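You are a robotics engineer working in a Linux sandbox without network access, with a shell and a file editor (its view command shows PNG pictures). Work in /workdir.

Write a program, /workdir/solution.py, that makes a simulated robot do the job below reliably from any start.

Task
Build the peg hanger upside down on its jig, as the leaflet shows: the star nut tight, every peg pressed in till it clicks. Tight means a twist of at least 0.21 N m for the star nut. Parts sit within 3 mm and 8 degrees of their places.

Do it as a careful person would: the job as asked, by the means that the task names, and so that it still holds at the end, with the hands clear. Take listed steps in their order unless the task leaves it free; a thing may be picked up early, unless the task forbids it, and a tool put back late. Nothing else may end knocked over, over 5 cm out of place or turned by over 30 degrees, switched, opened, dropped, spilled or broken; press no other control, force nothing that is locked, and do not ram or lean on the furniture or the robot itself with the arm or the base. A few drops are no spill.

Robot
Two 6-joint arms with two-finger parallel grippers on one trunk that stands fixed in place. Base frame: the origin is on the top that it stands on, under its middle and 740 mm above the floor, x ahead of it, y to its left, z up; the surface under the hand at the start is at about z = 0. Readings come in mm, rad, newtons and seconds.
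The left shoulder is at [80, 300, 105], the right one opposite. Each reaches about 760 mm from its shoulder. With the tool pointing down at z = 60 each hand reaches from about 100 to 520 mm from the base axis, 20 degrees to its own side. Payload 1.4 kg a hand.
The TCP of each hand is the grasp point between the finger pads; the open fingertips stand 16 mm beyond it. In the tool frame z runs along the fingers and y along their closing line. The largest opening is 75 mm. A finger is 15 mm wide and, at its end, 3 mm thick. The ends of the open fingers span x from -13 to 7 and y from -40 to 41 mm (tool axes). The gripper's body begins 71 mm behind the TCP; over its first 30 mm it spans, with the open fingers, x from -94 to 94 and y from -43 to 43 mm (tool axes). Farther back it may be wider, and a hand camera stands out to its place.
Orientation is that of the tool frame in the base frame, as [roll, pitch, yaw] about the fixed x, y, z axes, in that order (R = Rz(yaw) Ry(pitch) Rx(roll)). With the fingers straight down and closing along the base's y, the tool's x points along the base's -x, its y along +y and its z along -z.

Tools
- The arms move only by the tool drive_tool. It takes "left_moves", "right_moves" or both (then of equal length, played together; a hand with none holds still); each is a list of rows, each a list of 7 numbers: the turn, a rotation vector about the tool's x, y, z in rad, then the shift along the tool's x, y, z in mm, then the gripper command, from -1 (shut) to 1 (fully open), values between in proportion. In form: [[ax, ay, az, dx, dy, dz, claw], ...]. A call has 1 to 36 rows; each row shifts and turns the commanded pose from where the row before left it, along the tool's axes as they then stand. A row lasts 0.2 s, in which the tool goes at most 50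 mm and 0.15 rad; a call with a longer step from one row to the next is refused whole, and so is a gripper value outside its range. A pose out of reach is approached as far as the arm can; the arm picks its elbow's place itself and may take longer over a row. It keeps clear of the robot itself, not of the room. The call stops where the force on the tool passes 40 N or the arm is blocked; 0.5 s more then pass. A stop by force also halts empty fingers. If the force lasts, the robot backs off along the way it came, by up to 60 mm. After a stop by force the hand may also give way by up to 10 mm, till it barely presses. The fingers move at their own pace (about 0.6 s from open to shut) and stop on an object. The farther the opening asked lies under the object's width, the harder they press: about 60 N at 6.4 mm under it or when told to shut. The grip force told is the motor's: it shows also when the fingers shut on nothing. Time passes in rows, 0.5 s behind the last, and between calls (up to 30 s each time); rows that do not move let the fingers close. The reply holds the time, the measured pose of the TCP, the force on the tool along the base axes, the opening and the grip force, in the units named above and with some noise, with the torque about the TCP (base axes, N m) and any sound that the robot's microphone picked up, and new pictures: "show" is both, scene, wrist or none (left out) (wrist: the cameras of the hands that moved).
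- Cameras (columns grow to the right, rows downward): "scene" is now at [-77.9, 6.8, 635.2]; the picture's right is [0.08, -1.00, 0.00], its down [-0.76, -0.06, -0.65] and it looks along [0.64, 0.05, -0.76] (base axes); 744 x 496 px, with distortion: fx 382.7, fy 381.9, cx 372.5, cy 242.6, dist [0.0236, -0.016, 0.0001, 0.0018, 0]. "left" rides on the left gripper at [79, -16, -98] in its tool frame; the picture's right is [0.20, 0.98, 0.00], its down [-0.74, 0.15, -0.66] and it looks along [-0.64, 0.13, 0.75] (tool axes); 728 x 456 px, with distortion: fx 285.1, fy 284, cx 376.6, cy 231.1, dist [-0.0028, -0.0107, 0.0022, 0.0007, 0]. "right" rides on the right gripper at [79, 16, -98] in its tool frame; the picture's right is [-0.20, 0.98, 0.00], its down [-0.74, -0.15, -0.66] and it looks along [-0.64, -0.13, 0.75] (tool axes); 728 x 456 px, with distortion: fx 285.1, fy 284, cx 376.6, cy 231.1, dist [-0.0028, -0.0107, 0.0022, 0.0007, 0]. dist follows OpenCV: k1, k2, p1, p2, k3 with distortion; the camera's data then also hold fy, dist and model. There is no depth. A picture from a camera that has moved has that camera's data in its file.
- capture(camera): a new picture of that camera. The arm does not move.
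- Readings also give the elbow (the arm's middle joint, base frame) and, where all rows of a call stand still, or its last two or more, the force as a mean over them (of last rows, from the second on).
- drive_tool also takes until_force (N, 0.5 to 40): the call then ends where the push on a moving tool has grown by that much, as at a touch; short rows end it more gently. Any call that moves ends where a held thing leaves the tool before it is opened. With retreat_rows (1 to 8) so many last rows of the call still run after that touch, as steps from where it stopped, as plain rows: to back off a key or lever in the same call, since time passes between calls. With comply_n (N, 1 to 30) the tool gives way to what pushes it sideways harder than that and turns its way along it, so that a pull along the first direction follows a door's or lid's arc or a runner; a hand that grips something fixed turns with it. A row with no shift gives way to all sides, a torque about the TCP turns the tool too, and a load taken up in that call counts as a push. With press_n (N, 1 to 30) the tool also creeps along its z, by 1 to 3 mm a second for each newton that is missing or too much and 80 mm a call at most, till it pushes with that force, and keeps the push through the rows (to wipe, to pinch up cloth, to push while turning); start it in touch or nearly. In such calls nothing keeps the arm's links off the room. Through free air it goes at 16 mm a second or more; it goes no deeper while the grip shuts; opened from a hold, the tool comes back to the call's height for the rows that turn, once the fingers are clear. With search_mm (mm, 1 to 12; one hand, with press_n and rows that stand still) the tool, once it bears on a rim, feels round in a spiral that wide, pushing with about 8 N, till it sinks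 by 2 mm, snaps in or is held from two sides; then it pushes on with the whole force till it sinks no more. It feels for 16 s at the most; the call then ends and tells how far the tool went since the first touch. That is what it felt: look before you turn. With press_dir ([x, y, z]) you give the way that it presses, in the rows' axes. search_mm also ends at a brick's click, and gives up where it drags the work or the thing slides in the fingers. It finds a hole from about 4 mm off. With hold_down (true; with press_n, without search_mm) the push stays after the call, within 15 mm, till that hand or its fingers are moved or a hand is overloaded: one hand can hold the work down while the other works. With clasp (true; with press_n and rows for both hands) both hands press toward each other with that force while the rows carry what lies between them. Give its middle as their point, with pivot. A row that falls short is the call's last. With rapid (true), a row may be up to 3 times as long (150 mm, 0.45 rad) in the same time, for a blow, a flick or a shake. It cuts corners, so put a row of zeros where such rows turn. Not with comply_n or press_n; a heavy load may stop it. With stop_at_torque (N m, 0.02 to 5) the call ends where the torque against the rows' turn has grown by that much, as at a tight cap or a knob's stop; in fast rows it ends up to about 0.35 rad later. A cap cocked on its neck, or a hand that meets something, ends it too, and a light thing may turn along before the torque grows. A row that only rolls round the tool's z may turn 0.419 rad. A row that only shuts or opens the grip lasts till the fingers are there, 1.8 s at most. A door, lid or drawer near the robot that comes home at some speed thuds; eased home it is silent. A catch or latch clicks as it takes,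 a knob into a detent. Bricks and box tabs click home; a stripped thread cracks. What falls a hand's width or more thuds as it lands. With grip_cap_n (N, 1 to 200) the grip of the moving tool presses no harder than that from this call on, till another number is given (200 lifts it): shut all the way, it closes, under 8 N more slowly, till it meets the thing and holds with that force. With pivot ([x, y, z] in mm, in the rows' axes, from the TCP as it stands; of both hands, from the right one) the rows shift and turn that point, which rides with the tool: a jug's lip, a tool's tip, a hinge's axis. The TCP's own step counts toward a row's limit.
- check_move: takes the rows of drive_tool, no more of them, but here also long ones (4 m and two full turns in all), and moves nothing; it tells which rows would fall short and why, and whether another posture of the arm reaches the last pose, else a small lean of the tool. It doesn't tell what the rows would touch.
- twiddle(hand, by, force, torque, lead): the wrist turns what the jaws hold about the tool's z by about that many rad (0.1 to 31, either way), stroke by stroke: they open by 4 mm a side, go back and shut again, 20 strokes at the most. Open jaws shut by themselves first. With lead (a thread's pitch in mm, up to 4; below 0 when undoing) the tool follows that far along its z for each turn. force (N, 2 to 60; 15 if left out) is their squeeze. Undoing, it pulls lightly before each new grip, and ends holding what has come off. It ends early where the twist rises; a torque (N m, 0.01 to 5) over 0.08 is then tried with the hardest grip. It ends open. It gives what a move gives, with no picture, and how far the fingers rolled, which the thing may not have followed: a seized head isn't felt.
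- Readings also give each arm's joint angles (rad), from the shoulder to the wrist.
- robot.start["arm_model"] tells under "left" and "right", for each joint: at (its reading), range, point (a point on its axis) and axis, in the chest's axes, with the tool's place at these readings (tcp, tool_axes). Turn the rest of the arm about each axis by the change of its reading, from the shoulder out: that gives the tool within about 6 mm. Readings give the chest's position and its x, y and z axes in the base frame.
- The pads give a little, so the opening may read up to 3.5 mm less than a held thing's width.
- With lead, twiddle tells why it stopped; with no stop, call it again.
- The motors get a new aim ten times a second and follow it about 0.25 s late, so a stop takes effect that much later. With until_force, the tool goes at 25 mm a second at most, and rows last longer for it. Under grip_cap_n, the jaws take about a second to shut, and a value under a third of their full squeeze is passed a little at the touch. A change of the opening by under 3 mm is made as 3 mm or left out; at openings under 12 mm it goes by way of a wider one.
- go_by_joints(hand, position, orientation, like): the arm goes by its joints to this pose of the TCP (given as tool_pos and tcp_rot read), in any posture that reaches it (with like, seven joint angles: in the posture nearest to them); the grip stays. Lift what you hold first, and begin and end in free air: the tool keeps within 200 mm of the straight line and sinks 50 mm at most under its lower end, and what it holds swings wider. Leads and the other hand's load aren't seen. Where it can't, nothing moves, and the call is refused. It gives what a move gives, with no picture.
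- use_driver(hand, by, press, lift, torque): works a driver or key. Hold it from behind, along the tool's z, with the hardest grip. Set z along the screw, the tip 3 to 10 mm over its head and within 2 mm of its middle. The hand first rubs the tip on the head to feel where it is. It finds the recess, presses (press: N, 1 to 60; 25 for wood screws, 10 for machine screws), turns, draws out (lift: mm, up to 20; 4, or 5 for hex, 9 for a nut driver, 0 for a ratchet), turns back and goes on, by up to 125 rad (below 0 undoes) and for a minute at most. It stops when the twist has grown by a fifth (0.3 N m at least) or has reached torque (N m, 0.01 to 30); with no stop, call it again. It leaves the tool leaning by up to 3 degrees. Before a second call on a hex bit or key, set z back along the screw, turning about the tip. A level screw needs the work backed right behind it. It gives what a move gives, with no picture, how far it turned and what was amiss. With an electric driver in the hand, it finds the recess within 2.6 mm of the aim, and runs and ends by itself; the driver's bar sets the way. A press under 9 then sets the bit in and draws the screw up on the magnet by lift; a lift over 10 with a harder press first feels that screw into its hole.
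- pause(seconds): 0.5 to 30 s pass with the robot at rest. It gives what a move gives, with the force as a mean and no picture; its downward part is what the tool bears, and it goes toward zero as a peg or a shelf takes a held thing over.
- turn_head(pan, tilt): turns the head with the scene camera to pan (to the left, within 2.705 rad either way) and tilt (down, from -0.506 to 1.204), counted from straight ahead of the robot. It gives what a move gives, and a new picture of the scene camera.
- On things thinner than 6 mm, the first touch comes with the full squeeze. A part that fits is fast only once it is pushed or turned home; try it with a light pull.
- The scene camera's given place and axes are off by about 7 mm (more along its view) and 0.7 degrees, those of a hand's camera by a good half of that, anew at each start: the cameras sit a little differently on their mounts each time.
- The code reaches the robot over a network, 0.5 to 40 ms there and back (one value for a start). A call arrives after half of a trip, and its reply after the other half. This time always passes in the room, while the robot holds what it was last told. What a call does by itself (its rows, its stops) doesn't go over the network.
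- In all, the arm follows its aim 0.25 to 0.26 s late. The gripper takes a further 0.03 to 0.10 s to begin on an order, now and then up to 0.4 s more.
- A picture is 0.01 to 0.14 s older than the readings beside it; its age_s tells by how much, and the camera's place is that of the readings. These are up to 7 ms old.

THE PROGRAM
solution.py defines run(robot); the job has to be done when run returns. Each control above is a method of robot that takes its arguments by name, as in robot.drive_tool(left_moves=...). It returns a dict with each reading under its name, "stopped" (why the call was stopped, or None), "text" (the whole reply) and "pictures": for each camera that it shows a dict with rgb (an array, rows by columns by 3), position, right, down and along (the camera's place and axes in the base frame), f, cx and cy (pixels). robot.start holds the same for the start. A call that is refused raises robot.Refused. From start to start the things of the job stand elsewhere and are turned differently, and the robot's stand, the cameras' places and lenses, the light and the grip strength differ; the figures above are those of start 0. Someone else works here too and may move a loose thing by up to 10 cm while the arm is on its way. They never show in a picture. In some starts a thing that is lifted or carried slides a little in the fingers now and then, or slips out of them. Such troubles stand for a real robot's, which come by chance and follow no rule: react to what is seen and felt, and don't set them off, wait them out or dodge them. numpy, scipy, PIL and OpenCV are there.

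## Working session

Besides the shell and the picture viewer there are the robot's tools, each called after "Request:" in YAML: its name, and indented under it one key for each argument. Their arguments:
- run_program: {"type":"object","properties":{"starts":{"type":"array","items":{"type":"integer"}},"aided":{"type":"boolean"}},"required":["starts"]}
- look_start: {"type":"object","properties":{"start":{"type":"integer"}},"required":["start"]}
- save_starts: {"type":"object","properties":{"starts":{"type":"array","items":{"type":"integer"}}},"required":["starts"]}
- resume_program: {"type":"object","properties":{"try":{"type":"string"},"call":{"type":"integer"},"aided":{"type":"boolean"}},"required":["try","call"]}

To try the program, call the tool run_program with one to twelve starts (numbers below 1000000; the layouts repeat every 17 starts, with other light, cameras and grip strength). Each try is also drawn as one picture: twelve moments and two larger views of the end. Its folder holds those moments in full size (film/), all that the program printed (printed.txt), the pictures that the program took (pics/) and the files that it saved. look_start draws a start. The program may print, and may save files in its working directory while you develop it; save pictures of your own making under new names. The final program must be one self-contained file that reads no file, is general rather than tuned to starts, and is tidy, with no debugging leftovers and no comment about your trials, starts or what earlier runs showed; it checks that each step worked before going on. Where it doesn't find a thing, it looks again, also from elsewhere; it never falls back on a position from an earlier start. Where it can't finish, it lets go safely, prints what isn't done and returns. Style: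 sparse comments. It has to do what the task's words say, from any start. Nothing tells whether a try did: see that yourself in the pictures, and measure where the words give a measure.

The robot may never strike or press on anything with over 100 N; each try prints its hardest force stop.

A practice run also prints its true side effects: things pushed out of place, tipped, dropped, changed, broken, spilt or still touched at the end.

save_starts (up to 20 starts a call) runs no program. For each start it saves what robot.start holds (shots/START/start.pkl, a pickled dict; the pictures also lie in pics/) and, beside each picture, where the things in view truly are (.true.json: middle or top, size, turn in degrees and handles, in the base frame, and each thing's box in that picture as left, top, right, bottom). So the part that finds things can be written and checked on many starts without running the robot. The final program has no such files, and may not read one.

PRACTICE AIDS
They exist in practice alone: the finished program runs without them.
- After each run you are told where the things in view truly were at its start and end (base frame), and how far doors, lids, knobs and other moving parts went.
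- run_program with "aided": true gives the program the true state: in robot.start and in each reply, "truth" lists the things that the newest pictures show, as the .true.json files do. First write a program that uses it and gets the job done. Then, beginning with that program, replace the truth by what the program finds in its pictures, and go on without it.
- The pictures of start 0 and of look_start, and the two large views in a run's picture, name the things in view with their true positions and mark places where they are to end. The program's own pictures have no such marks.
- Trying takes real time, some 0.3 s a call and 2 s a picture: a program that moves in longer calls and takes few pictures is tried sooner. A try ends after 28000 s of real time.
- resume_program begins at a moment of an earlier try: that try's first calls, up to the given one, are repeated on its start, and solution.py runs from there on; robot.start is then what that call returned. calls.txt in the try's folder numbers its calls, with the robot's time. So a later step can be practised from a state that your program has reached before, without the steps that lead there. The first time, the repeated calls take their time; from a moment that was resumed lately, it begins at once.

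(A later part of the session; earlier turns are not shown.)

```bash
cd /workdir; cat src/d_arm.py src/e_plan.py
```

```text
# ---------------------------------------------------------------- keeping clear

FINGER_BALLS = np.array([(x, y, z, r) for z, xs, y, r in (
    (12.5, (-8, -2.5, 3), 1.5, 3), (5, (-12, -5, 2), 2, 3.5), (-3, (-18, -9, 1), 3, 4), (-13, (-27, -18, -9, 0), 4, 5),
    (-25, (-36, -19, -2), 7, 7), (-38, (-46, -25, -4), 10, 9), (-55, (-62, -35, -7), 13, 12),
    (-70, (-80, -44, -10), 12, 15)) for x in xs], float)
PALM_BALLS = np.array([(x, y, -90, 22) for x in (-68, -20) for y in (-28, 0, 28)]
                      + [(-44, 0, -120, 36), (-44, 0, -160, 36), (-85, 0, -105, 25)], float)
CAMERA_BALL = np.array([87., -17.5, -108])


def moved_balls(T, balls):
    return np.c_[apply(T, balls[:, :3]), balls[:, 3]]


def hand_balls(hand, gap):
    """Balls that cover the gripper and its camera, in the tool's axes; the fingers come first."""
    finger = FINGER_BALLS + [0, gap / 2, 0, 0]
    camera, root = CAMERA_BALL * [1, SIDE[hand], 1], np.array([-44., 0, -135])
    stalk = [(*(camera + k * (root - camera)), 8) for k in (.18, .3, .42, .54, .66)]
    return np.vstack([finger, finger * [1, -1, 1, 1], PALM_BALLS, [(*camera, 19)], stalk])


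def arm_balls(hand, q, on_tool):
    points, axes, T = chain(hand, q)
    links = [(*(points[4] + 75 * axes[4] + k * (points[3] - points[4])), 48) for k in (-.3, .3)]
    links += [(*(points[i] + k * (points[i - 1] - points[i])), 44) for i, count in ((4, 2), (3, 5))
              for k in np.arange(count) / count]
    return np.vstack([moved_balls(T, on_tool), links])


def upper_arm_balls(hand, q):
    points = chain(hand, q)[0]
    return np.array([(*(points[1] + k * (points[2] - points[1])), 52) for k in np.linspace(-.25, 1, 8)])


def fold_gap(hand, q):
    """How far the hand's camera is from its own upper arm."""
    points, _, T = chain(hand, q)
    link, camera = points[2] - points[1], apply(T, CAMERA_BALL * [1, SIDE[hand], 1]) - points[1]
    return norm(camera - link * np.clip(camera @ link / UPPER ** 2, 0, 1)) - 71


class Obstacles:
    """Tells how far balls are from each of a list of things, and (last) from the table and the robot."""

    def __init__(self, things, balls=()):
        groups = [[(thing.T @ T, size) for T, size in thing.shape.blocks] for thing in things]
        groups.append([(pose((0, 0, -500)), (5000, 5000, 500, 0)), (pose((-30, 0, 350)), (70, 70, 350, 70))]
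                      + [(pose(base + 70 * UP), (58, 58, 70, 58)) for base in BASE.values()]
                      + [(pose(ball[:3]), (ball[3],) * 4) for ball in balls])
        self.starts = np.cumsum([0] + [len(group) for group in groups[:-1]])
        self.frames = np.array([inv(T)[:3] for group in groups for T, _ in group])
        self.sizes = np.array([size for group in groups for _, size in group], float)

    def gaps(self, balls):
        X = np.abs(self.frames[:, :, :3] @ balls[:, :3].T + self.frames[:, :, 3:])
        half_x, half_y, half_z, corner = self.sizes.T[:, :, None]
        dx, dy, dz = X[:, 0] - half_x + corner, X[:, 1] - half_y + corner, X[:, 2] - half_z
        level = np.hypot(np.maximum(dx, 0), np.maximum(dy, 0)) + np.minimum(np.maximum(dx, dy), 0) - corner
        gap = np.hypot(np.maximum(level, 0), np.maximum(dz, 0)) + np.minimum(np.maximum(level, dz), 0)
        return np.minimum.reduceat((gap - balls[:, 3]).min(1), self.starts)


# ---------------------------------------------------------------- calibration

class Calibration:
    """A Kalman filter for what lies between readings and truth. For each arm: the joints' offsets, their sag,
    their play (which changes as the arm moves) and the camera's seat; and a level shift of all that is on the table."""
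    PLAY = np.array([2, 2.5, 2.5, 3, 3, 3]) * 1e-3
    SPREAD = np.r_[np.array([.8, .9, .9, 3, 2, 2]) * DEG, 0, 1.5e-5, 2e-5, 4e-5, 4e-5, 4e-5, PLAY, 4, 4, 7, [.5 * DEG] * 3]
    FIRST = {'left': 0, 'right': 24}

    def __init__(self):
        self.x = np.zeros(51)
        self.P = np.diag(np.r_[self.SPREAD, self.SPREAD, 9, 9, 1.2 * DEG] ** 2)
        self.last = {}

    def slopes(self, hand, q):
        levers = jacobian(hand, q, apply(forward(hand, q), [-35, 0, -100]))[2] + [0, 250, 220, 40, 0, 0]
        return np.hstack([np.eye(6), np.diag(levers), np.eye(6)])

    def joint_errors(self, hand, q):
        k = self.FIRST[hand]
        return self.slopes(hand, q) @ self.x[k:k + 18]

    def seat(self, hand):
        k = self.FIRST[hand]
        return self.x[k + 18:k + 24]

    def moved_to(self, hand, q):
        keep = np.exp(-norm(q - self.last.get(hand, q)) / 0.6 - 0.03)
        self.last[hand] = q
        play = self.FIRST[hand] + np.arange(12, 18)
        self.x[play] *= keep
        self.P[play] *= keep
        self.P[:, play] *= keep
        self.P[play, play] += (1 - keep ** 2) * self.PLAY ** 2

    def seat_slopes(self, hand):
        J = np.zeros((6, 51))
        J[:, self.FIRST[hand] + 18:self.FIRST[hand] + 24] = np.eye(6)
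        return J

    def camera_slopes(self, hand, q, camera, centre):
        """How the state moves the camera, in its own axes, against the things on the table."""
        J, own = self.seat_slopes(hand), np.kron(np.eye(2), camera[:3, :3].T)
        k = self.FIRST[hand]
        J[:, k:k + 18] = own @ jacobian(hand, q, camera[:3, 3]) @ self.slopes(hand, q)
        J[:, 48:] = -own @ np.array([np.eye(6)[0], np.eye(6)[1], np.r_[np.cross(UP, camera[:3, 3] - centre), UP]]).T
        return J

    def spread(self, J):
        return J @ self.P @ J.T + np.diag([.15] * 3 + [.03 * DEG] * 3) ** 2

    def learn(self, J, change, cov):
        """Takes in a fit that began with the spread of J, moved the camera by change and left it cov.
        Returns the level shift (x, y, yaw) that is due for the things on the table."""
        before = self.spread(J)
        gain = self.P @ J.T @ np.linalg.inv(before)
        self.x += gain @ change
        self.P -= gain @ (before - cov) @ gain.T
        shift, self.x[48:] = self.x[48:].copy(), 0
        return shift


# ---------------------------------------------------------------- moving an arm

class Trouble(Exception):
    """A step did not go as planned."""


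def read_pose(reply, hand):
    return pose(reply[hand + '_tool_pos'], Rotation.from_euler('xyz', reply[hand + '_tcp_rot']).as_matrix())


def fell_short(reply):
    return bool(reply['stopped']) or 'out of reach' in reply['text']


class Arm:
    """Moves one arm. Joint angles and poses are the true ones, as far as the calibration knows them."""
    WIDEST, MOST_LEAD = 75., np.array([4, 4, 5, .03, .03, .03])

    def __init__(self, link, calibration, hand):
        self.link, self.calibration, self.hand = link, calibration, hand
        self.aim = self.wanted = self.reading
        self.claw = 2 * min(self.gap / self.WIDEST, 1) - 1
        self.camera_seat = inv(read_pose(link.reply, hand)) @ View(link.reply['pictures'][hand]).T
        self.held = self.hold = None
        self.cut_short = False

    @property
    def reading(self):
        return inverse(self.hand, read_pose(self.link.reply, self.hand))

    @property
    def q(self):
        return self.reading + self.calibration.joint_errors(self.hand, self.reading)

    @property
    def T(self):
        return self.pose_at(self.reading)

    def pose_at(self, reading):
        return forward(self.hand, reading + self.calibration.joint_errors(self.hand, reading))

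    @property
    def gap(self):
        return self.link.reply[self.hand + '_finger_gap']

    @property
    def mount(self):
        return nudged(self.camera_seat, self.calibration.seat(self.hand))

    def as_read(self, q):
        return q - self.calibration.joint_errors(self.hand, q - self.calibration.joint_errors(self.hand, q))

    def room(self, q):
        """About how far these joint angles are from a limit, or from folding the arm into itself."""
        k = Calibration.FIRST[self.hand]
        room = joint_room(q - self.calibration.x[k:k + 6])
        return room if room < 0 else min(room, (fold_gap(self.hand, q) - 5) / 300)

    def on_tool(self, gap=None):
        balls = hand_balls(self.hand, self.gap if gap is None else gap)
        return balls if self.held is None else np.vstack([balls, moved_balls(self.hold, self.held.shape.balls)])

    def balls(self):
        return np.vstack([arm_balls(self.hand, self.q, self.on_tool()), upper_arm_balls(self.hand, self.q)])

    def fingers(self):
        return [Body(FINGERS[side], inv(self.mount) @ pose((0, side * self.gap / 2, 0)), held=True) for side in FINGERS]

    def play(self, aims, **options):
        """Commands the joint readings in aims, one a row."""
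        reply = self.link.reply
        for first in range(0, len(aims), 36):
            poses, rows = [forward(self.hand, self.aim)], []
            for q in aims[first:first + 36]:
                step = offset(poses[-1], forward(self.hand, q))
                step[:3] = step[:3].round(1)  # the robot takes shifts in tenths of a mm
                poses.append(nudged(poses[-1], step))
                rows.append([*np.roll(step, 3).tolist(), self.claw])
            reply = self.link.call('drive_tool', **{self.hand + '_moves': rows}, **options)
            short = re.search(r'out of reach\D*(\d+)', reply['text'])
            self.aim = self.wanted = self.reading if reply['stopped'] else inverse(self.hand, poses[int(short[1]) if short else -1])
            if fell_short(reply):
                self.cut_short = True
                break
        if self.held and ('left the tool' in reply['text'] or self.gap < 5):
            part, self.held = self.held, None
            part.T, part.state, part.fell = self.T @ self.hold, 'lost', True
            raise Trouble(f'the {name_of(part.kind)} slipped out of the {self.hand} hand')
        return reply

    def rows_to(self, path, step):
        """Rows of at most step mm along a path of joint readings."""
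        aims, last = [], self.aim
        for q in path:
            between = [forward(self.hand, last + k * (q - last)) for k in np.linspace(0, 1, 7)]
            moves = np.array([offset(A, B) for A, B in zip(between, between[1:])])
            count = int(6 * max(norm(moves[:, :3]).max() / step, norm(moves[:, 3:]).max() / min(.13, step / 120))) + 1
            aims += [last + (q - last) * (k + 1) / count for k in range(count)]
            last = q
        return aims

    def follow(self, path, step=35., **options):
        if any(q is None or joint_room(self.as_read(q)) < 0.003 for q in path):
            raise Trouble(f'out of the {self.hand} arm\'s reach')
        reply = self.play(self.rows_to(map(self.as_read, path), step), **options)
        if fell_short(reply):
            raise Trouble(f'the {self.hand} arm was stopped on its way')
        return reply

    def straight(self, goal):
        start = self.T
        count = int(norm(goal[:3, 3] - start[:3, 3]) / 12) + 1
        return [inverse(self.hand, pose(start[:3, 3] + (goal - start)[:3, 3] * k, blend(start, goal, k)[:3, :3]))
                for k in np.arange(1, count + 1) / count]

    def slide(self, goal, step=12., **options):
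        return self.follow(self.straight(goal), step, **options)

    def track(self, goal, gain=.6, upward=1.):
        """A small step to a goal. The command leads by more, the more the steps before fell short."""
        wanted, aimed, now = (forward(self.hand, q) for q in (self.wanted, self.aim, self.reading))
        lead = apart(wanted, aimed) + gain * apart(now, wanted) * [1, 1, upward, 1, 1, 1]
        lead = np.clip(lead, -self.MOST_LEAD, self.MOST_LEAD)
        reply = self.follow([inverse(self.hand, pose(goal[:3, 3] + lead[:3], rotmat(lead[3:]) @ goal[:3, :3]))], 8)
        self.wanted = self.as_read(inverse(self.hand, goal))
        return reply

    def settle(self, goal, tolerance, point=(0, 0, 0), tries=6):
        """Steps till the point (tool axes) lies within tolerance of its goal; half of a miss in height counts."""
        for _ in range(tries):
            if norm((apply(self.T, point) - apply(goal, point)) * [1, 1, .5]) < tolerance:
                return True
            self.track(goal, .8)
        return False

    def open(self, gap):
        self.claw = float(np.clip(2 * gap / self.WIDEST - 1, -1, 1))
        return self.play([self.aim])

    def shut(self, force=200):
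        self.claw = -1.
        return self.play([self.aim] * 2, grip_cap_n=force)

    def sync(self):
        """After a stop the robot's command is not known exactly; this sets it to where the hand is."""
        reading, reply = self.reading, self.link.reply
        self.link.call('go_by_joints', hand=self.hand, position=reply[self.hand + '_tool_pos'], orientation=reply[self.hand + '_tcp_rot'])
        self.aim, self.wanted, self.cut_short = reading, reading, False

    def lifted(self, q, z, inward=0.):
        """Joint angles with the TCP raised to z and drawn in; it leans and moves outward as far as that takes."""
        T, least = forward(self.hand, q), min(0.05, self.room(q) - 1e-6)
        out, rise = unit((T[:3, 3] - BASE[self.hand]) * [1, 1, 0]), max(z - T[2, 3], 0)
        for slope, pitch in itertools.product((0, .3, .6), np.arange(0, 70, 2) * DEG):
            point = T[:3, 3] + UP * rise + out * (slope * rise - inward)
            higher = inverse(self.hand, pose(point, rotmat(np.cross(out, UP) * pitch) @ T[:3, :3]))
            if self.room(higher) > least:
                return higher
        return None


class Link:
    """The robot, and its newest readings."""

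    def __init__(self, robot):
        self.robot, self.reply = robot, robot.start

    def call(self, tool, **arguments):
        try:
            reply = getattr(self.robot, tool)(**arguments)
        except self.robot.Refused as refusal:
            raise Trouble(f'{tool} was refused: {refusal}') from refusal
        if 'left_tool_pos' in reply:
            self.reply = reply
        return reply


# ---------------------------------------------------------------- planning

class Thing:
    """Something on the table. Its state is fixed, loose, lost, held or placed; level is the height at which it rests."""

    def __init__(self, kind, T, state='loose'):
        self.kind, self.shape, self.T, self.state = kind, SHAPES[kind], T, state
        self.checked = self.fell = False
        self.level, self.base, self.home = T[2, 3], None, None
        self.tries = []

    @property
    def middle(self):
        return apply(self.T, self.shape.middle)

    @property
    def resting(self):
        return self.T if self.fell or self.level is None else upright(*self.T[:2, 3], self.level, yaw_of(self.T))

    def dislike(self, arm, grasp):
        """A cost that grows with each earlier try to take the thing in much the same way."""
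        return 4 * sum(hand == arm.hand and np.sum(R * grasp.T[:3, :3]) > 2.9 for hand, R in self.tries)


class Grasp:
    """Where the TCP lies in a part's axes, how wide the part is there, and how little that is liked."""

    def __init__(self, point, heading, lean, width, cost=0., spare=17., roll=0.):
        R = pointing(heading, lean) @ rz(roll)
        self.T, self.width, self.lean = pose(point - R @ [-1, 0, 6], R), width, lean
        self.opening, self.cost = width + spare, cost


def lowest_grip(lean):
    """The lowest that the middle of the pads may be over a surface."""
    return 1.5 + 10 * np.cos(lean) + max(8 * np.sin(lean), -12 * np.sin(lean))


def grasps_of(kind):
    leans = np.r_[-30, -20, -10, 0:51:5] * DEG
    if kind == 'bar':
        return [Grasp((x, 0, lowest_grip(lean)), heading, lean, 16, cost + abs(lean - .1) * 3 + heading * .2)
                for x, cost in ((36, 0), (48, .3), (80, 1.5)) for heading in (0, np.pi) for lean in leans[1:]]
    if kind in ('disc', 'nut'):
        floor, width = (4.6, 26) if kind == 'disc' else (0, 33)
        return [Grasp((0, 0, floor + lowest_grip(lean)), heading, lean, width, abs(lean - .2) * 3)
                for heading in np.arange(12) * 30 * DEG for lean in leans]
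    height = PEG_HEIGHT[kind]
    deep = [((0, 0, z * height), lean, cost, 17) for lean in leans for z, cost in ((.4, 0), (.56, .5))]
    shallow = [((-4, 0, z * height), lean * DEG, 3, 12) for lean, z in ((0, .66), (35, .45), (45, .45), (50, .45))]
    return [Grasp(rz(heading) @ point, heading, lean, width, cost + more + abs(lean - .3) * 3, spare)
            for heading, width, more in zip(np.arange(4) * np.pi / 2, (16, PEG_WIDTH[kind]) * 2, (.5, 0) * 2)
            for point, lean, cost, spare in deep + shallow]


def odd_grasps_of(kind):
    """Grasps that are only good for moving a part to a better place or posture."""
    if kind == 'bar':
        return [Grasp((x, 0, lowest_grip(lean)), heading, lean, 16, 2, 13)
                for x in (0, 15, 100) for heading in (0, np.pi) for lean in np.arange(-30, 51, 15) * DEG]
    if kind == 'nut':
        return [Grasp((0, 0, 11), k * np.pi / 6, lean * DEG, 33) for k in range(12) for lean in (70, 90, 110, 135, 160)]
    return [Grasp(rz(k * np.pi / 2) @ (-4, 0, .45 * PEG_HEIGHT[kind]), k * np.pi / 2, lean * DEG, PEG_WIDTH[kind] if k % 2 else 16, 0, 14)
            for k in range(4) for lean in (65, 80, 100, 115, 130) if kind in PEG_HEIGHT]


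def touches_of(kind):
    """Poses of the shut fingers with their tips just over the top of a part."""
    points = dict(bar=[(x, 0, BAR_TOP) for x in (15, 40, 90, 105)], disc=at_level(ring(31, 12), 4.6), nut=[(0, 0, NUT_TOP)])
    postures = [(lean, 0) for lean in (-20, -10, 5, 20, 35, 45)] + list(itertools.product((25, 55), (90, -90)))
    tips, touches = at_level(oblong(-6, 6, -3, 3), 7.5), []
    for point, heading, (lean, roll) in itertools.product(points.get(kind, ()), np.arange(12) * np.pi / 6, np.radians(postures)):
        corners = tips @ (pointing(heading, lean) @ rz(roll)).T
        lowest = corners[np.argsort(corners[:, 2])[:2]].mean(0)
        touches.append(Grasp(point + UP * 2 - lowest, heading, lean, 0, abs(lean) + abs(roll), 0, roll))
    return touches


COUNT = dict(bar=4, disc=1, nut=1, yellow=4, red=4, green=1)
GRASPS = {kind: grasps_of(kind) for kind in COUNT}
ENTRY = dict(bar=PLATE_Z + PIN_HEIGHT - BAR_SEAT, disc=STUD_Z - DISC_SEAT, nut=STUD_Z - NUT_SEAT,
             **{colour: STEM for colour in PEG_HEIGHT})
HOPELESS = 1000.


def clear_above(kind):
    """How far a hand rises to be clear of a part that it has let go."""
    return 22 + PEG_HEIGHT.get(kind, 20) * .7


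def approach(arm, goal, grasp, kind, rise, obstacles):
    """The cost of coming down onto a TCP pose, the last rise mm without turning, and the gaps on that way."""
    path = [inverse(arm.hand, shifted(goal, UP * z)) for z in (0, rise / 2, rise)]
    room = min(map(arm.room, path))
    if room < 0.06 or kind in PEG_HEIGHT and rise > STEM + 5 and arm.room(path[0] + 34 * press_lead(arm.hand, path[0])) < .03:
        return None
    over = arm.lifted(path[-1], goal[2, 3] + max(rise, clear_above(kind)))
    if over is None:
        return None
    both = np.vstack([hand_balls(arm.hand, grasp.opening), hand_balls(arm.hand, grasp.width)[:2 * len(FINGER_BALLS)]])
    # The fingertips are meant to come close to what the part lies on.
    both[:, 3] += np.where(both[:, 2] > 10, -3, np.where(both[:, 2] < -80, 4, 0))
    gaps = np.min([obstacles.gaps(arm_balls(arm.hand, q, both)) for q in (*path, (path[-1] + over) / 2, over)], 0)
    reach = norm(goal[:2, 3] - BASE[arm.hand][:2])
    return 0.1 / room + (reach / 450) ** 2 + 2 * max(abs(path[0][5]) - 1.2, 0) + abs(path[0][4]), gaps


def crowding(gap):
    return HOPELESS if gap < 1.5 else 8 / gap


class Options:
    """The ways in which each of some (arm, grasp) pairs can get at each of some places of a kind of part.
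    A place is a list of poses that are as good as each other."""

    def __init__(self, keys, kind, places, rise, others):
        stand_ins = [Thing(kind, choices[0]) for choices in places]
        obstacles, self.ways = Obstacles(others + stand_ins), [[] for _ in places]
        for (arm, grasp), (i, choices) in itertools.product(keys, enumerate(places)):
            for T in choices:
                way = approach(arm, T @ grasp.T, grasp, kind, rise, obstacles)
                if way:
                    cost, gaps = way
                    fixed = min(gaps[-1], *gaps[:len(others)])
                    if crowding(fixed) < HOPELESS:
                        self.ways[i].append(((arm, grasp), T, cost, fixed, gaps[len(others):-1]))

    def costs(self, i=0, present=()):
        """The cost and pose for each (arm, grasp) at place i, when the places in present are taken by parts."""
        found = {}
        for key, T, cost, fixed, gaps in self.ways[i]:
            cost += crowding(min([fixed] + [gaps[k] for k in present if k != i]))
            if cost < found.get(key, (HOPELESS,))[0]:
                found[key] = cost, T
        return found


def cheapest(ways):
    """The cost, (arm, grasp) and pose of the best of some ways."""
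    return min([(cost + key[1].cost, key, T) for key, (cost, T) in ways.items()], key=lambda way: way[0], default=(HOPELESS, None, None))


def pick_rise(kind):
    return STEM + 4 if kind in PEG_HEIGHT else 6


def plan_step(arms, parts, seats, others):
    """The first move of the cheapest order that brings the parts to the seats: (part, seat's number, arm, grasp).
    Arm and grasp are None if no single grasp will do."""
    kind = parts[0].kind
    keys = list(itertools.product(arms, GRASPS[kind]))
    picks = Options(keys, kind, [[part.T] for part in parts], pick_rise(kind), others)
    places = Options(keys, kind, seats, ENTRY[kind] + 9, others)

    @functools.cache
    def best(loose, free):
        if not loose:
            return 0, None
        moves, taken = [], set(range(len(seats))) - free
        for (i, pick), (j, place) in itertools.product([(i, picks.costs(i, loose)) for i in loose],
                                                       [(j, places.costs(j, taken)) for j in free]):
            direct = [(pick[key][0] + place[key][0] + key[1].cost + parts[i].dislike(*key), key)
                      for key in pick if key in place]
            detour = 40 + sum(min([cost for cost, _ in side.values()], default=200) for side in (pick, place))
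            cost, key = min(direct + [(detour + len(loose) / 100, (None, None))], key=lambda move: move[0])
            moves.append((cost + best(loose - {i}, free - {j})[0], (parts[i], j, *key)))
        return min(moves, key=lambda move: move[0])
    return best(frozenset(range(len(parts))), frozenset(range(len(seats))))


def path_margin(arm, path, obstacles, on_tool):
    """The least gap along a path of joint angles, less what is wanted there: more, the farther from its ends."""
    samples = [a + (b - a) * k for a, b in zip(path, path[1:])
               for k in np.linspace(0, 1, int(np.abs(b - a).max() / 0.035) + 2)]
    balls = [arm_balls(arm.hand, q, on_tool) for q in samples]
    gaps = np.array([min(obstacles.gaps(b).min(), 3 * fold_gap(arm.hand, q) - 25) for b, q in zip(balls, samples)])
    run = np.r_[0, np.cumsum([norm(b[0, :3] - a[0, :3]) for a, b in zip(balls, balls[1:])])]
    wanted = np.minimum(24, np.minimum(gaps[0] + .15 * run, gaps[-1] + .15 * (run[-1] - run)) - 2)
    return np.min(gaps - wanted), gaps[len(gaps) // 8:-len(gaps) // 8].min(initial=99)


def paths(arm, start, goal):
    """Paths of joint angles that rise, cross over and come down: the plain ones first."""
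    top, dice = max(forward(arm.hand, q)[2, 3] for q in (start, goal)), np.random.default_rng(0)
    for inward, z in [(0, 0)] + list(itertools.product((0, 70, 150), top + np.array([0, 30, 60, 100, 150, 210]))):
        yield [start, arm.lifted(start, z, inward), arm.lifted(goal, z, inward), goal]
    for _ in range(120):
        z, aside = top + dice.uniform(0, 150), dice.normal(0, .2, (2, 6)) * [1, .5, .5, .5, 1, 2] * dice.uniform(0, 1, (2, 1))
        yield [start, arm.lifted(start + aside[0], z), arm.lifted(goal + aside[1], z), goal]


def route(arm, goal, obstacles):
    """A path of joint angles to the goal, over the things on the table, and the step in which to follow it."""
    on_tool, tried = arm.on_tool(), []
    for path in paths(arm, arm.q, goal):
        if all(q is not None and arm.room(q) > .01 for q in path[1:-1]):
            margin, least = path_margin(arm, path, obstacles, on_tool)
            if margin >= 0:
                return path[1:], 38.
            tried.append((margin, least, path[1:]))
    _, least, path = max(tried, key=lambda entry: entry[0], default=(0, 0, None))
    if least < 3:
        raise Trouble(f'no free way for the {arm.hand} arm')
    return path, 12.


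def viewpoint(arm, target, obstacles, distance, swing=0., gap=25.):
    """Joint angles from which the hand's camera sees the target from about that far, as steeply as it can."""
    radial = np.arctan2(*(target - BASE[arm.hand])[1::-1])
    sight = np.array([-np.sin(19 * DEG), .1 * SIDE[arm.hand], np.cos(19 * DEG)])
    options = itertools.product(np.arange(0, 61, 4), (0, 20, -20, 40, -40, 65, -65), (0, 25, 50, 90, 140, 200))
    for lean, turn, extra in sorted(options, key=lambda o: o[0] + .6 * abs(o[1]) + .35 * o[2]):
        R = pointing(radial + swing + turn * DEG, lean * DEG)
        q = inverse(arm.hand, pose(target - R @ (arm.camera_seat[:3, 3] + sight * (distance + extra)), R))
        if arm.room(q) > 0.06 and obstacles.gaps(arm_balls(arm.hand, q, arm.on_tool())).min() > gap:
            return lean + .35 * extra + norm(target - BASE[arm.hand]) / 30, q
    return HOPELESS, None
```

```bash
cd /workdir; cat src/g_job.py
```

```text
# ---------------------------------------------------------------- handling parts

def name_of(kind):
    return dict(bar='hanger arm', disc='lock disc', nut='star nut').get(kind, kind + ' peg')


def tip_of(arm):
    """The point of the held part that enters its seat, in the tool's axes."""
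    return apply(arm.hold, UP * -STEM * (arm.held.kind in PEG_HEIGHT))


def held_key(arm):
    grasp = Grasp(np.zeros(3), 0, 0, arm.gap + 1.5, spare=14)
    grasp.T = inv(arm.hold)
    return arm, grasp


class Handler(Bench):
    """Finds parts, takes them up and sets them down."""

    def view_of(self, target, distance, swing=0.):
        """Brings the camera of the better placed hand over a point; returns that arm."""
        (_, q), arm = min([(viewpoint(arm, target, Obstacles(self.standing()), distance, swing), arm)
                           for arm in self.arms], key=lambda entry: entry[0][0])
        self.take_turn(arm)
        arm.open(Arm.WIDEST)
        self.go(arm, q)
        return arm

    def hand_search_view(self, arm):
        view, _ = self.look(arm)
        view.T = arm.T @ arm.mount
        return view

    def rests(self, part):
        if not part.fell:
            return [np.eye(4)]
        lying = [shifted(rest, UP * z) for rest in rests_of(part.kind) for z in (0, STAND_TOP, JIG_Z + 3)]
        return lying + [pose(UP * STAND_TOP)] * (part.kind in PEG_HEIGHT)

    def inspect(self, part):
        """Looks at a loose part from near by; tells whether it is there."""
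        found = False
        for distance, swing in ((185, 0), (170, .7), (170, -.7)):
            arm = self.view_of(part.middle, distance, swing)
            if part.fell or swing and not found:
                part.state = 'lost'
                for seen in self.spot(self.hand_search_view(arm), part.kind, 1, part.middle, 50, self.rests(part)):
                    part.T = seen.T
                part.state = 'loose'
            body = self.look(arm)[1].get(part)
            found = body is not None and body.found(25)
            if part.checked:
                break
        part.checked, part.state = found, 'loose' if found else 'lost'
        return found

    def search_views(self, part):
        """Views that may show a lost part, each with the middle and the reach of the area to search."""
        if part.fell:
            below = part.middle * [1, 1, 0] + UP * 40
            yield self.hand_search_view(self.view_of(below, 260)), below, 200
        for arm in self.arms:
            self.park(arm)
        for view in self.scene_views():
            self.align_scene(view)
            yield view, self.hub[:3, 3], 600
        for target in at_level(ring(230, 8, self.hub[:2, 3]), 0):
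            if self.on_table(target) and any(viewpoint(arm, target, Obstacles(self.standing()), 280)[1] is not None for arm in self.arms):
                yield self.hand_search_view(self.view_of(target, 280)), target, 260

    def seek(self, part):
        """Finds a part that is not where it was thought to be."""
        last, tried = part.T, []
        for view, near, within in self.search_views(part):
            if part.kind in PEG_HEIGHT and not part.fell:
                if not self.follow_stand(view):
                    continue
                if norm(offset(last, part.T) * [1, 1, 1, 50, 50, 50]) > 10:
                    return
                part.state, part.fell = 'lost', True
            for found in self.spot(view, part.kind, 2, near, within, self.rests(part)):
                if all(norm(found.middle - place) > 25 for place in tried):
                    tried.append(found.middle)
                    part.T, part.state, part.checked = found.T, 'loose', False
                    if self.inspect(part):
                        return
                    break
        part.T, part.fell = last, True
        raise Trouble(f'the {name_of(part.kind)} is not to be found')

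    def see_again(self, arm, part):
        body = self.look(arm)[1].get(part)
        if part.state == 'loose' and not (body and body.found(25)):
            part.state = 'lost'
            raise Trouble(f'the {name_of(part.kind)} is not where it was')

    def reach_round(self, arm, part, grasp, place=None):
        """Brings the open fingers round a part, or round the place (a function) where it ought to be."""
        def goal(height=0.):
            return shifted((place() if place else part.T) @ grasp.T, UP * height)

        def over(height):
            return arm.lifted(inverse(arm.hand, goal()), goal(height)[2, 3])
        part.tries.append((arm.hand, grasp.T[:3, :3]))
        self.take_turn(arm)
        arm.open(grasp.opening)
        clear = clear_above(part.kind)
        if part.state == 'loose':
            self.go(arm, over(85))
            self.see_again(arm, part)
            arm.follow([over(85), over(clear)], 20)
        else:
            self.go(arm, over(clear))
        self.see_again(arm, part)
        self.busy = arm
        arm.follow([over(clear), over((clear + 13) / 2), over(13)], 10)
        for height in (8, 4, 0):
            arm.track(goal(height))
        arm.settle(goal(), .9)

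    def withdraw(self, arm, rise):
        self.busy = None
        arm.follow([arm.lifted(arm.q, arm.T[2, 3] + z) for z in (10, 25, rise + 15)], 10)

    def pick(self, arm, part, grasp):
        self.reach_round(arm, part, grasp)
        start, hold = arm.T, inv(arm.T) @ part.T
        arm.shut()
        if abs(arm.gap - grasp.width + 1.5) > 4:
            part.checked = False
            raise Trouble(f'missed the {name_of(part.kind)}')
        arm.held, arm.hold, part.state = part, hold, 'held'
        if part.kind in PEG_HEIGHT and tilt_of(part.T) < .2:
            part.home = inv(self.all('stand')[0].resting) @ upright(*part.T[:2, 3], STAND_TOP, yaw_of(part.T))
            arm.slide(shifted(start, UP * (STEM + 4)), 5)
        arm.follow([arm.lifted(arm.q, start[2, 3] + 45)], 15)
        self.busy = None
        self.see_hold(arm, [1.5, 1.5, 1.5, .03, .05, .03])

    def see_hold(self, arm, slack=None):
        """Looks with a hand that holds a part, and looks harder if the part has slid in the fingers."""
        view, bodies = self.look(arm, slack)
        if bodies[arm.held].support > .62:
            return
        trials = []
        for x, z, turn in itertools.product((0, -5, 5), (0, -5, 5), (0, -.15, .15, -.35, .35)):
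            body = self.held_body(arm, pose((x, 0, z), ry(turn)) @ arm.hold, [4, .7, 4, .03, .15, .03])
            fit(view, [body], (10, 5, 3), steady=True)
            trials.append(body)
        best = max(trials, key=lambda body: body.support * body.seen ** .3)
        if best.found() and best.support > bodies[arm.held].support + .05:
            arm.hold = arm.mount @ best.T
        elif bodies[arm.held].support < .35:
            raise Trouble(f'cannot make out the {name_of(arm.held.kind)} in the hand')

    def tool_for(self, arm, T, height=0.):
        return shifted(T, UP * height) @ inv(arm.hold)

    def height(self, arm, T):
        return (arm.T @ arm.hold - T)[2, 3]

    def bring_over(self, arm, place, entry):
        """Brings the held part just over the pose that the function place tells, from entry mm above it."""
        near = inverse(arm.hand, self.tool_for(arm, place(), entry + 9))
        self.go(arm, arm.lifted(near, forward(arm.hand, near)[2, 3] + 25))
        self.see_hold(arm)
        self.busy = arm
        arm.slide(self.tool_for(arm, place(), entry + 12), 8)
        for height in (9, 6.5, 4):
            arm.track(self.tool_for(arm, place(), entry + height))
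        self.see_hold(arm)

    def hover(self, arm, T, tolerance=.6):
        """Holds the part just over the mouth of its seat."""
        goal = self.tool_for(arm, T, ENTRY[arm.held.kind] + 2.5)
        if self.height(arm, T) < ENTRY[arm.held.kind] + 1:
            arm.track(shifted(arm.T, UP * (goal - arm.T)[2, 3]), 0)
        arm.track(goal)
        arm.settle(goal, tolerance, tip_of(arm), 4)

    def dab(self, arm, T):
        """Sets the part lightly on the mouth of its seat; returns the seat as the part then tells it."""
        for depth, gain in ((.5, .5), (3, .2), (5.5, 0)):
            arm.track(self.tool_for(arm, T, ENTRY[arm.held.kind] - depth), gain, upward=0)
        return shifted(T, (arm.T @ arm.hold - T)[:3, 3] * [.6, .6, 0])

    def touch_beside(self, arm, place):
        """Sets a peg's stem down beside its hole, which tells how far from the camera the peg is."""
        for _ in range(3):
            sight = (place() - arm.T @ arm.mount)[:3, 3]
            beside = shifted(place(), unit(np.cross(sight, UP)) * (STEM_RADIUS[arm.held.kind] + 2))
            self.hover(arm, beside, 1.2)
            self.dab(arm, beside)
            self.look(arm)
            tip = apply(arm.T, tip_of(arm))
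            sight = unit(tip - (arm.T @ arm.mount)[:3, 3])
            farther = (place()[2, 3] - tip[2]) / sight[2]
            arm.hold = inv(arm.T) @ shifted(arm.T @ arm.hold, sight * np.clip(farther, -5, 5))
            if abs(farther) < 4:
                break

    def feel_in(self, arm, T):
        """Dabs the held part on its seat and around it till it sinks in, then lowers it; returns the height left."""
        entry = ENTRY[arm.held.kind]
        for step in at_level(np.vstack([(0, 0), ring(1.3, 6), ring(2.5, 10)]), 0):
            self.hover(arm, shifted(T, step))
            found = self.dab(arm, shifted(T, step))
            if self.height(arm, T) < entry - 2.8:
                for height in [*np.arange(entry - 8, 0, -5), -1.5, -3]:
                    arm.track(self.tool_for(arm, found, height), .2, upward=0)
                    if self.height(arm, T) > max(height, 0) + 3.5:
                        break
                break
        return self.height(arm, T)

    def let_go(self, arm, state):
        part, arm.held = arm.held, None
        part.T, part.state, part.fell, part.level = arm.T @ arm.hold, state, False, None
        arm.open(arm.gap + 14)
        self.withdraw(arm, clear_above(part.kind))

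    def resting_places(self, part, rests):
        """Free poses in which a part could be set down: in holes of the stand, and on the table."""
        stand, obstacles = self.all('stand')[0].resting, Obstacles(self.standing(part))
        holes = [stand @ peg.home for peg in self.all(part.kind) if peg.home is not None]
        holes = [T for T in holes if all(norm((t.T - T)[:3, 3]) > 12 for t in self.standing(part) if t.kind in PEG_HEIGHT)]
        spots = [BASE[hand] + rz(SIDE[hand] * angle * DEG) @ (r, 0, 0)
                 for hand in HANDS for angle in range(-75, 46, 20) for r in (200, 280, 360)]
        spots = [spot for spot in spots if self.on_table(spot) and obstacles.gaps(np.r_[spot + UP * 60, 0][None]).min() > 59]
        spots = sorted(spots, key=lambda spot: norm(spot - part.middle))[:8]
        yaws, middle = np.arange(8) * np.pi / 4, part.shape.middle
        lying = [upright(*spot, yaw) @ shifted(rest, apply(rest, middle) * [-1, -1, 0])
                 for spot in spots for yaw in yaws for rest in rests]
        return ([T @ upright(0, 0, 0, yaw) for T in holes for yaw in yaws]
                + [T for T in lying if obstacles.gaps(moved_balls(T, part.shape.balls))[:-1].min() > 12])

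    def put_down(self, arm, T):
        part = arm.held
        standing = part.kind in PEG_HEIGHT and tilt_of(T) < .2
        ground = self.all('stand' if standing else 'jig')[0]
        within = inv(ground.resting) @ T

        def place():
            return ground.resting @ within
        self.bring_over(arm, place, STEM * standing)
        if not standing:
            for height in (1.5, -1.5):
                arm.track(self.tool_for(arm, place(), height), .3, upward=0)
        else:
            self.touch_beside(arm, place)
            if self.feel_in(arm, place()) > 4:
                min([peg for peg in self.all(part.kind) if peg.home is not None], key=lambda peg: norm((peg.home - within)[:3, 3])).home = None
                raise Trouble(f'the {name_of(part.kind)} does not go into the stand')
        self.let_go(arm, 'loose')
        part.T, part.level, part.fell, part.checked = place(), T[2, 3], tilt_of(T) > .2, False

    def ways(self, keys, part, T):
        ways = Options(keys, part.kind, [[T]], pick_rise(part.kind), self.standing(part)).costs()
        return {key: (cost + part.dislike(*key), T) for key, (cost, T) in ways.items()}

    def best_rest(self, part, keys, onward, rests=None):
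        """Where to set a part down by one of the keys (a dict of ways), so that one of the onward ones can take it."""
        best = HOPELESS, None, None
        for T in self.resting_places(part, rests or rests_of(part.kind)):
            cost, key, _ = cheapest({key: (way[0] + keys[key][0], T) for key, way in self.ways(keys, part, T).items()})
            if cost < best[0]:
                otherwise = 100 + 100 * tilt_of(T) + 200 * (tilt_of(T) > tilt_of(part.T) - .5)
                best = min(best, (cost + min(cheapest(self.ways(onward, part, T))[0], otherwise), key, T), key=lambda way: way[0])
        return best

    def all_keys(self, part):
        return list(itertools.product(self.arms, GRASPS[part.kind] + odd_grasps_of(part.kind)))

    def make_way(self, part, onward):
        """Moves a part to where one of the onward (arm, grasp) pairs can take it."""
        cost, key, T = self.best_rest(part, self.ways(self.all_keys(part), part, part.T), onward)
        if cost > 100 and tilt_of(part.T) < .2 and self.drag(part, onward):
            return
        if key is None:
            raise Trouble(f'no hand can get at the {name_of(part.kind)}')
        self.pick(key[0], part, key[1])
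        self.put_down(key[0], T)

    def drag(self, part, onward):
        """Draws a part over the table with the tips of the shut fingers, if that is of use."""
        def merit(T):
            return min(cheapest(self.ways(onward, part, T))[0], 20 + cheapest(self.ways(self.all_keys(part), part, T))[0])
        obstacles, balls = Obstacles(self.standing(part)), moved_balls(part.T, part.shape.balls)
        gaps = np.minimum(obstacles.gaps(balls), 10) - 1
        shifts = [d for d in at_level(np.vstack([ring(r, 12) for r in (45, 80, 120)]), 0) if self.on_table(part.middle + d)
                  and all(np.all(obstacles.gaps(balls + np.r_[k * d, 0]) > gaps) for k in (.2, .4, .6, .8, 1))]
        costs = [merit(shifted(part.T, d)) + norm(d) / 40 for d in shifts]
        touches = self.ways(list(itertools.product(self.arms, touches_of(part.kind))), part, part.T)
        for cost, d in sorted(zip(costs, shifts), key=lambda entry: entry[0]):
            there = self.ways(touches, part, shifted(part.T, d))
            _, key, _ = cheapest({key: (way[0] + touches[key][0], None) for key, way in there.items()})
            if key and cost < HOPELESS:
                arm, touch = key
                self.reach_round(arm, part, touch)
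                start = shifted(part.T @ touch.T, -2 * UP)
                path = [inverse(arm.hand, shifted(start, d * k)) for k in np.linspace(0, 1, 8)]
                arm.follow([q + 6 * press_lead(arm.hand, q) for q in path], 6)
                part.T, part.checked = shifted(part.T, d), False
                arm.follow(path[-1:], 8)
                self.withdraw(arm, 30)
                return True
        return False
```

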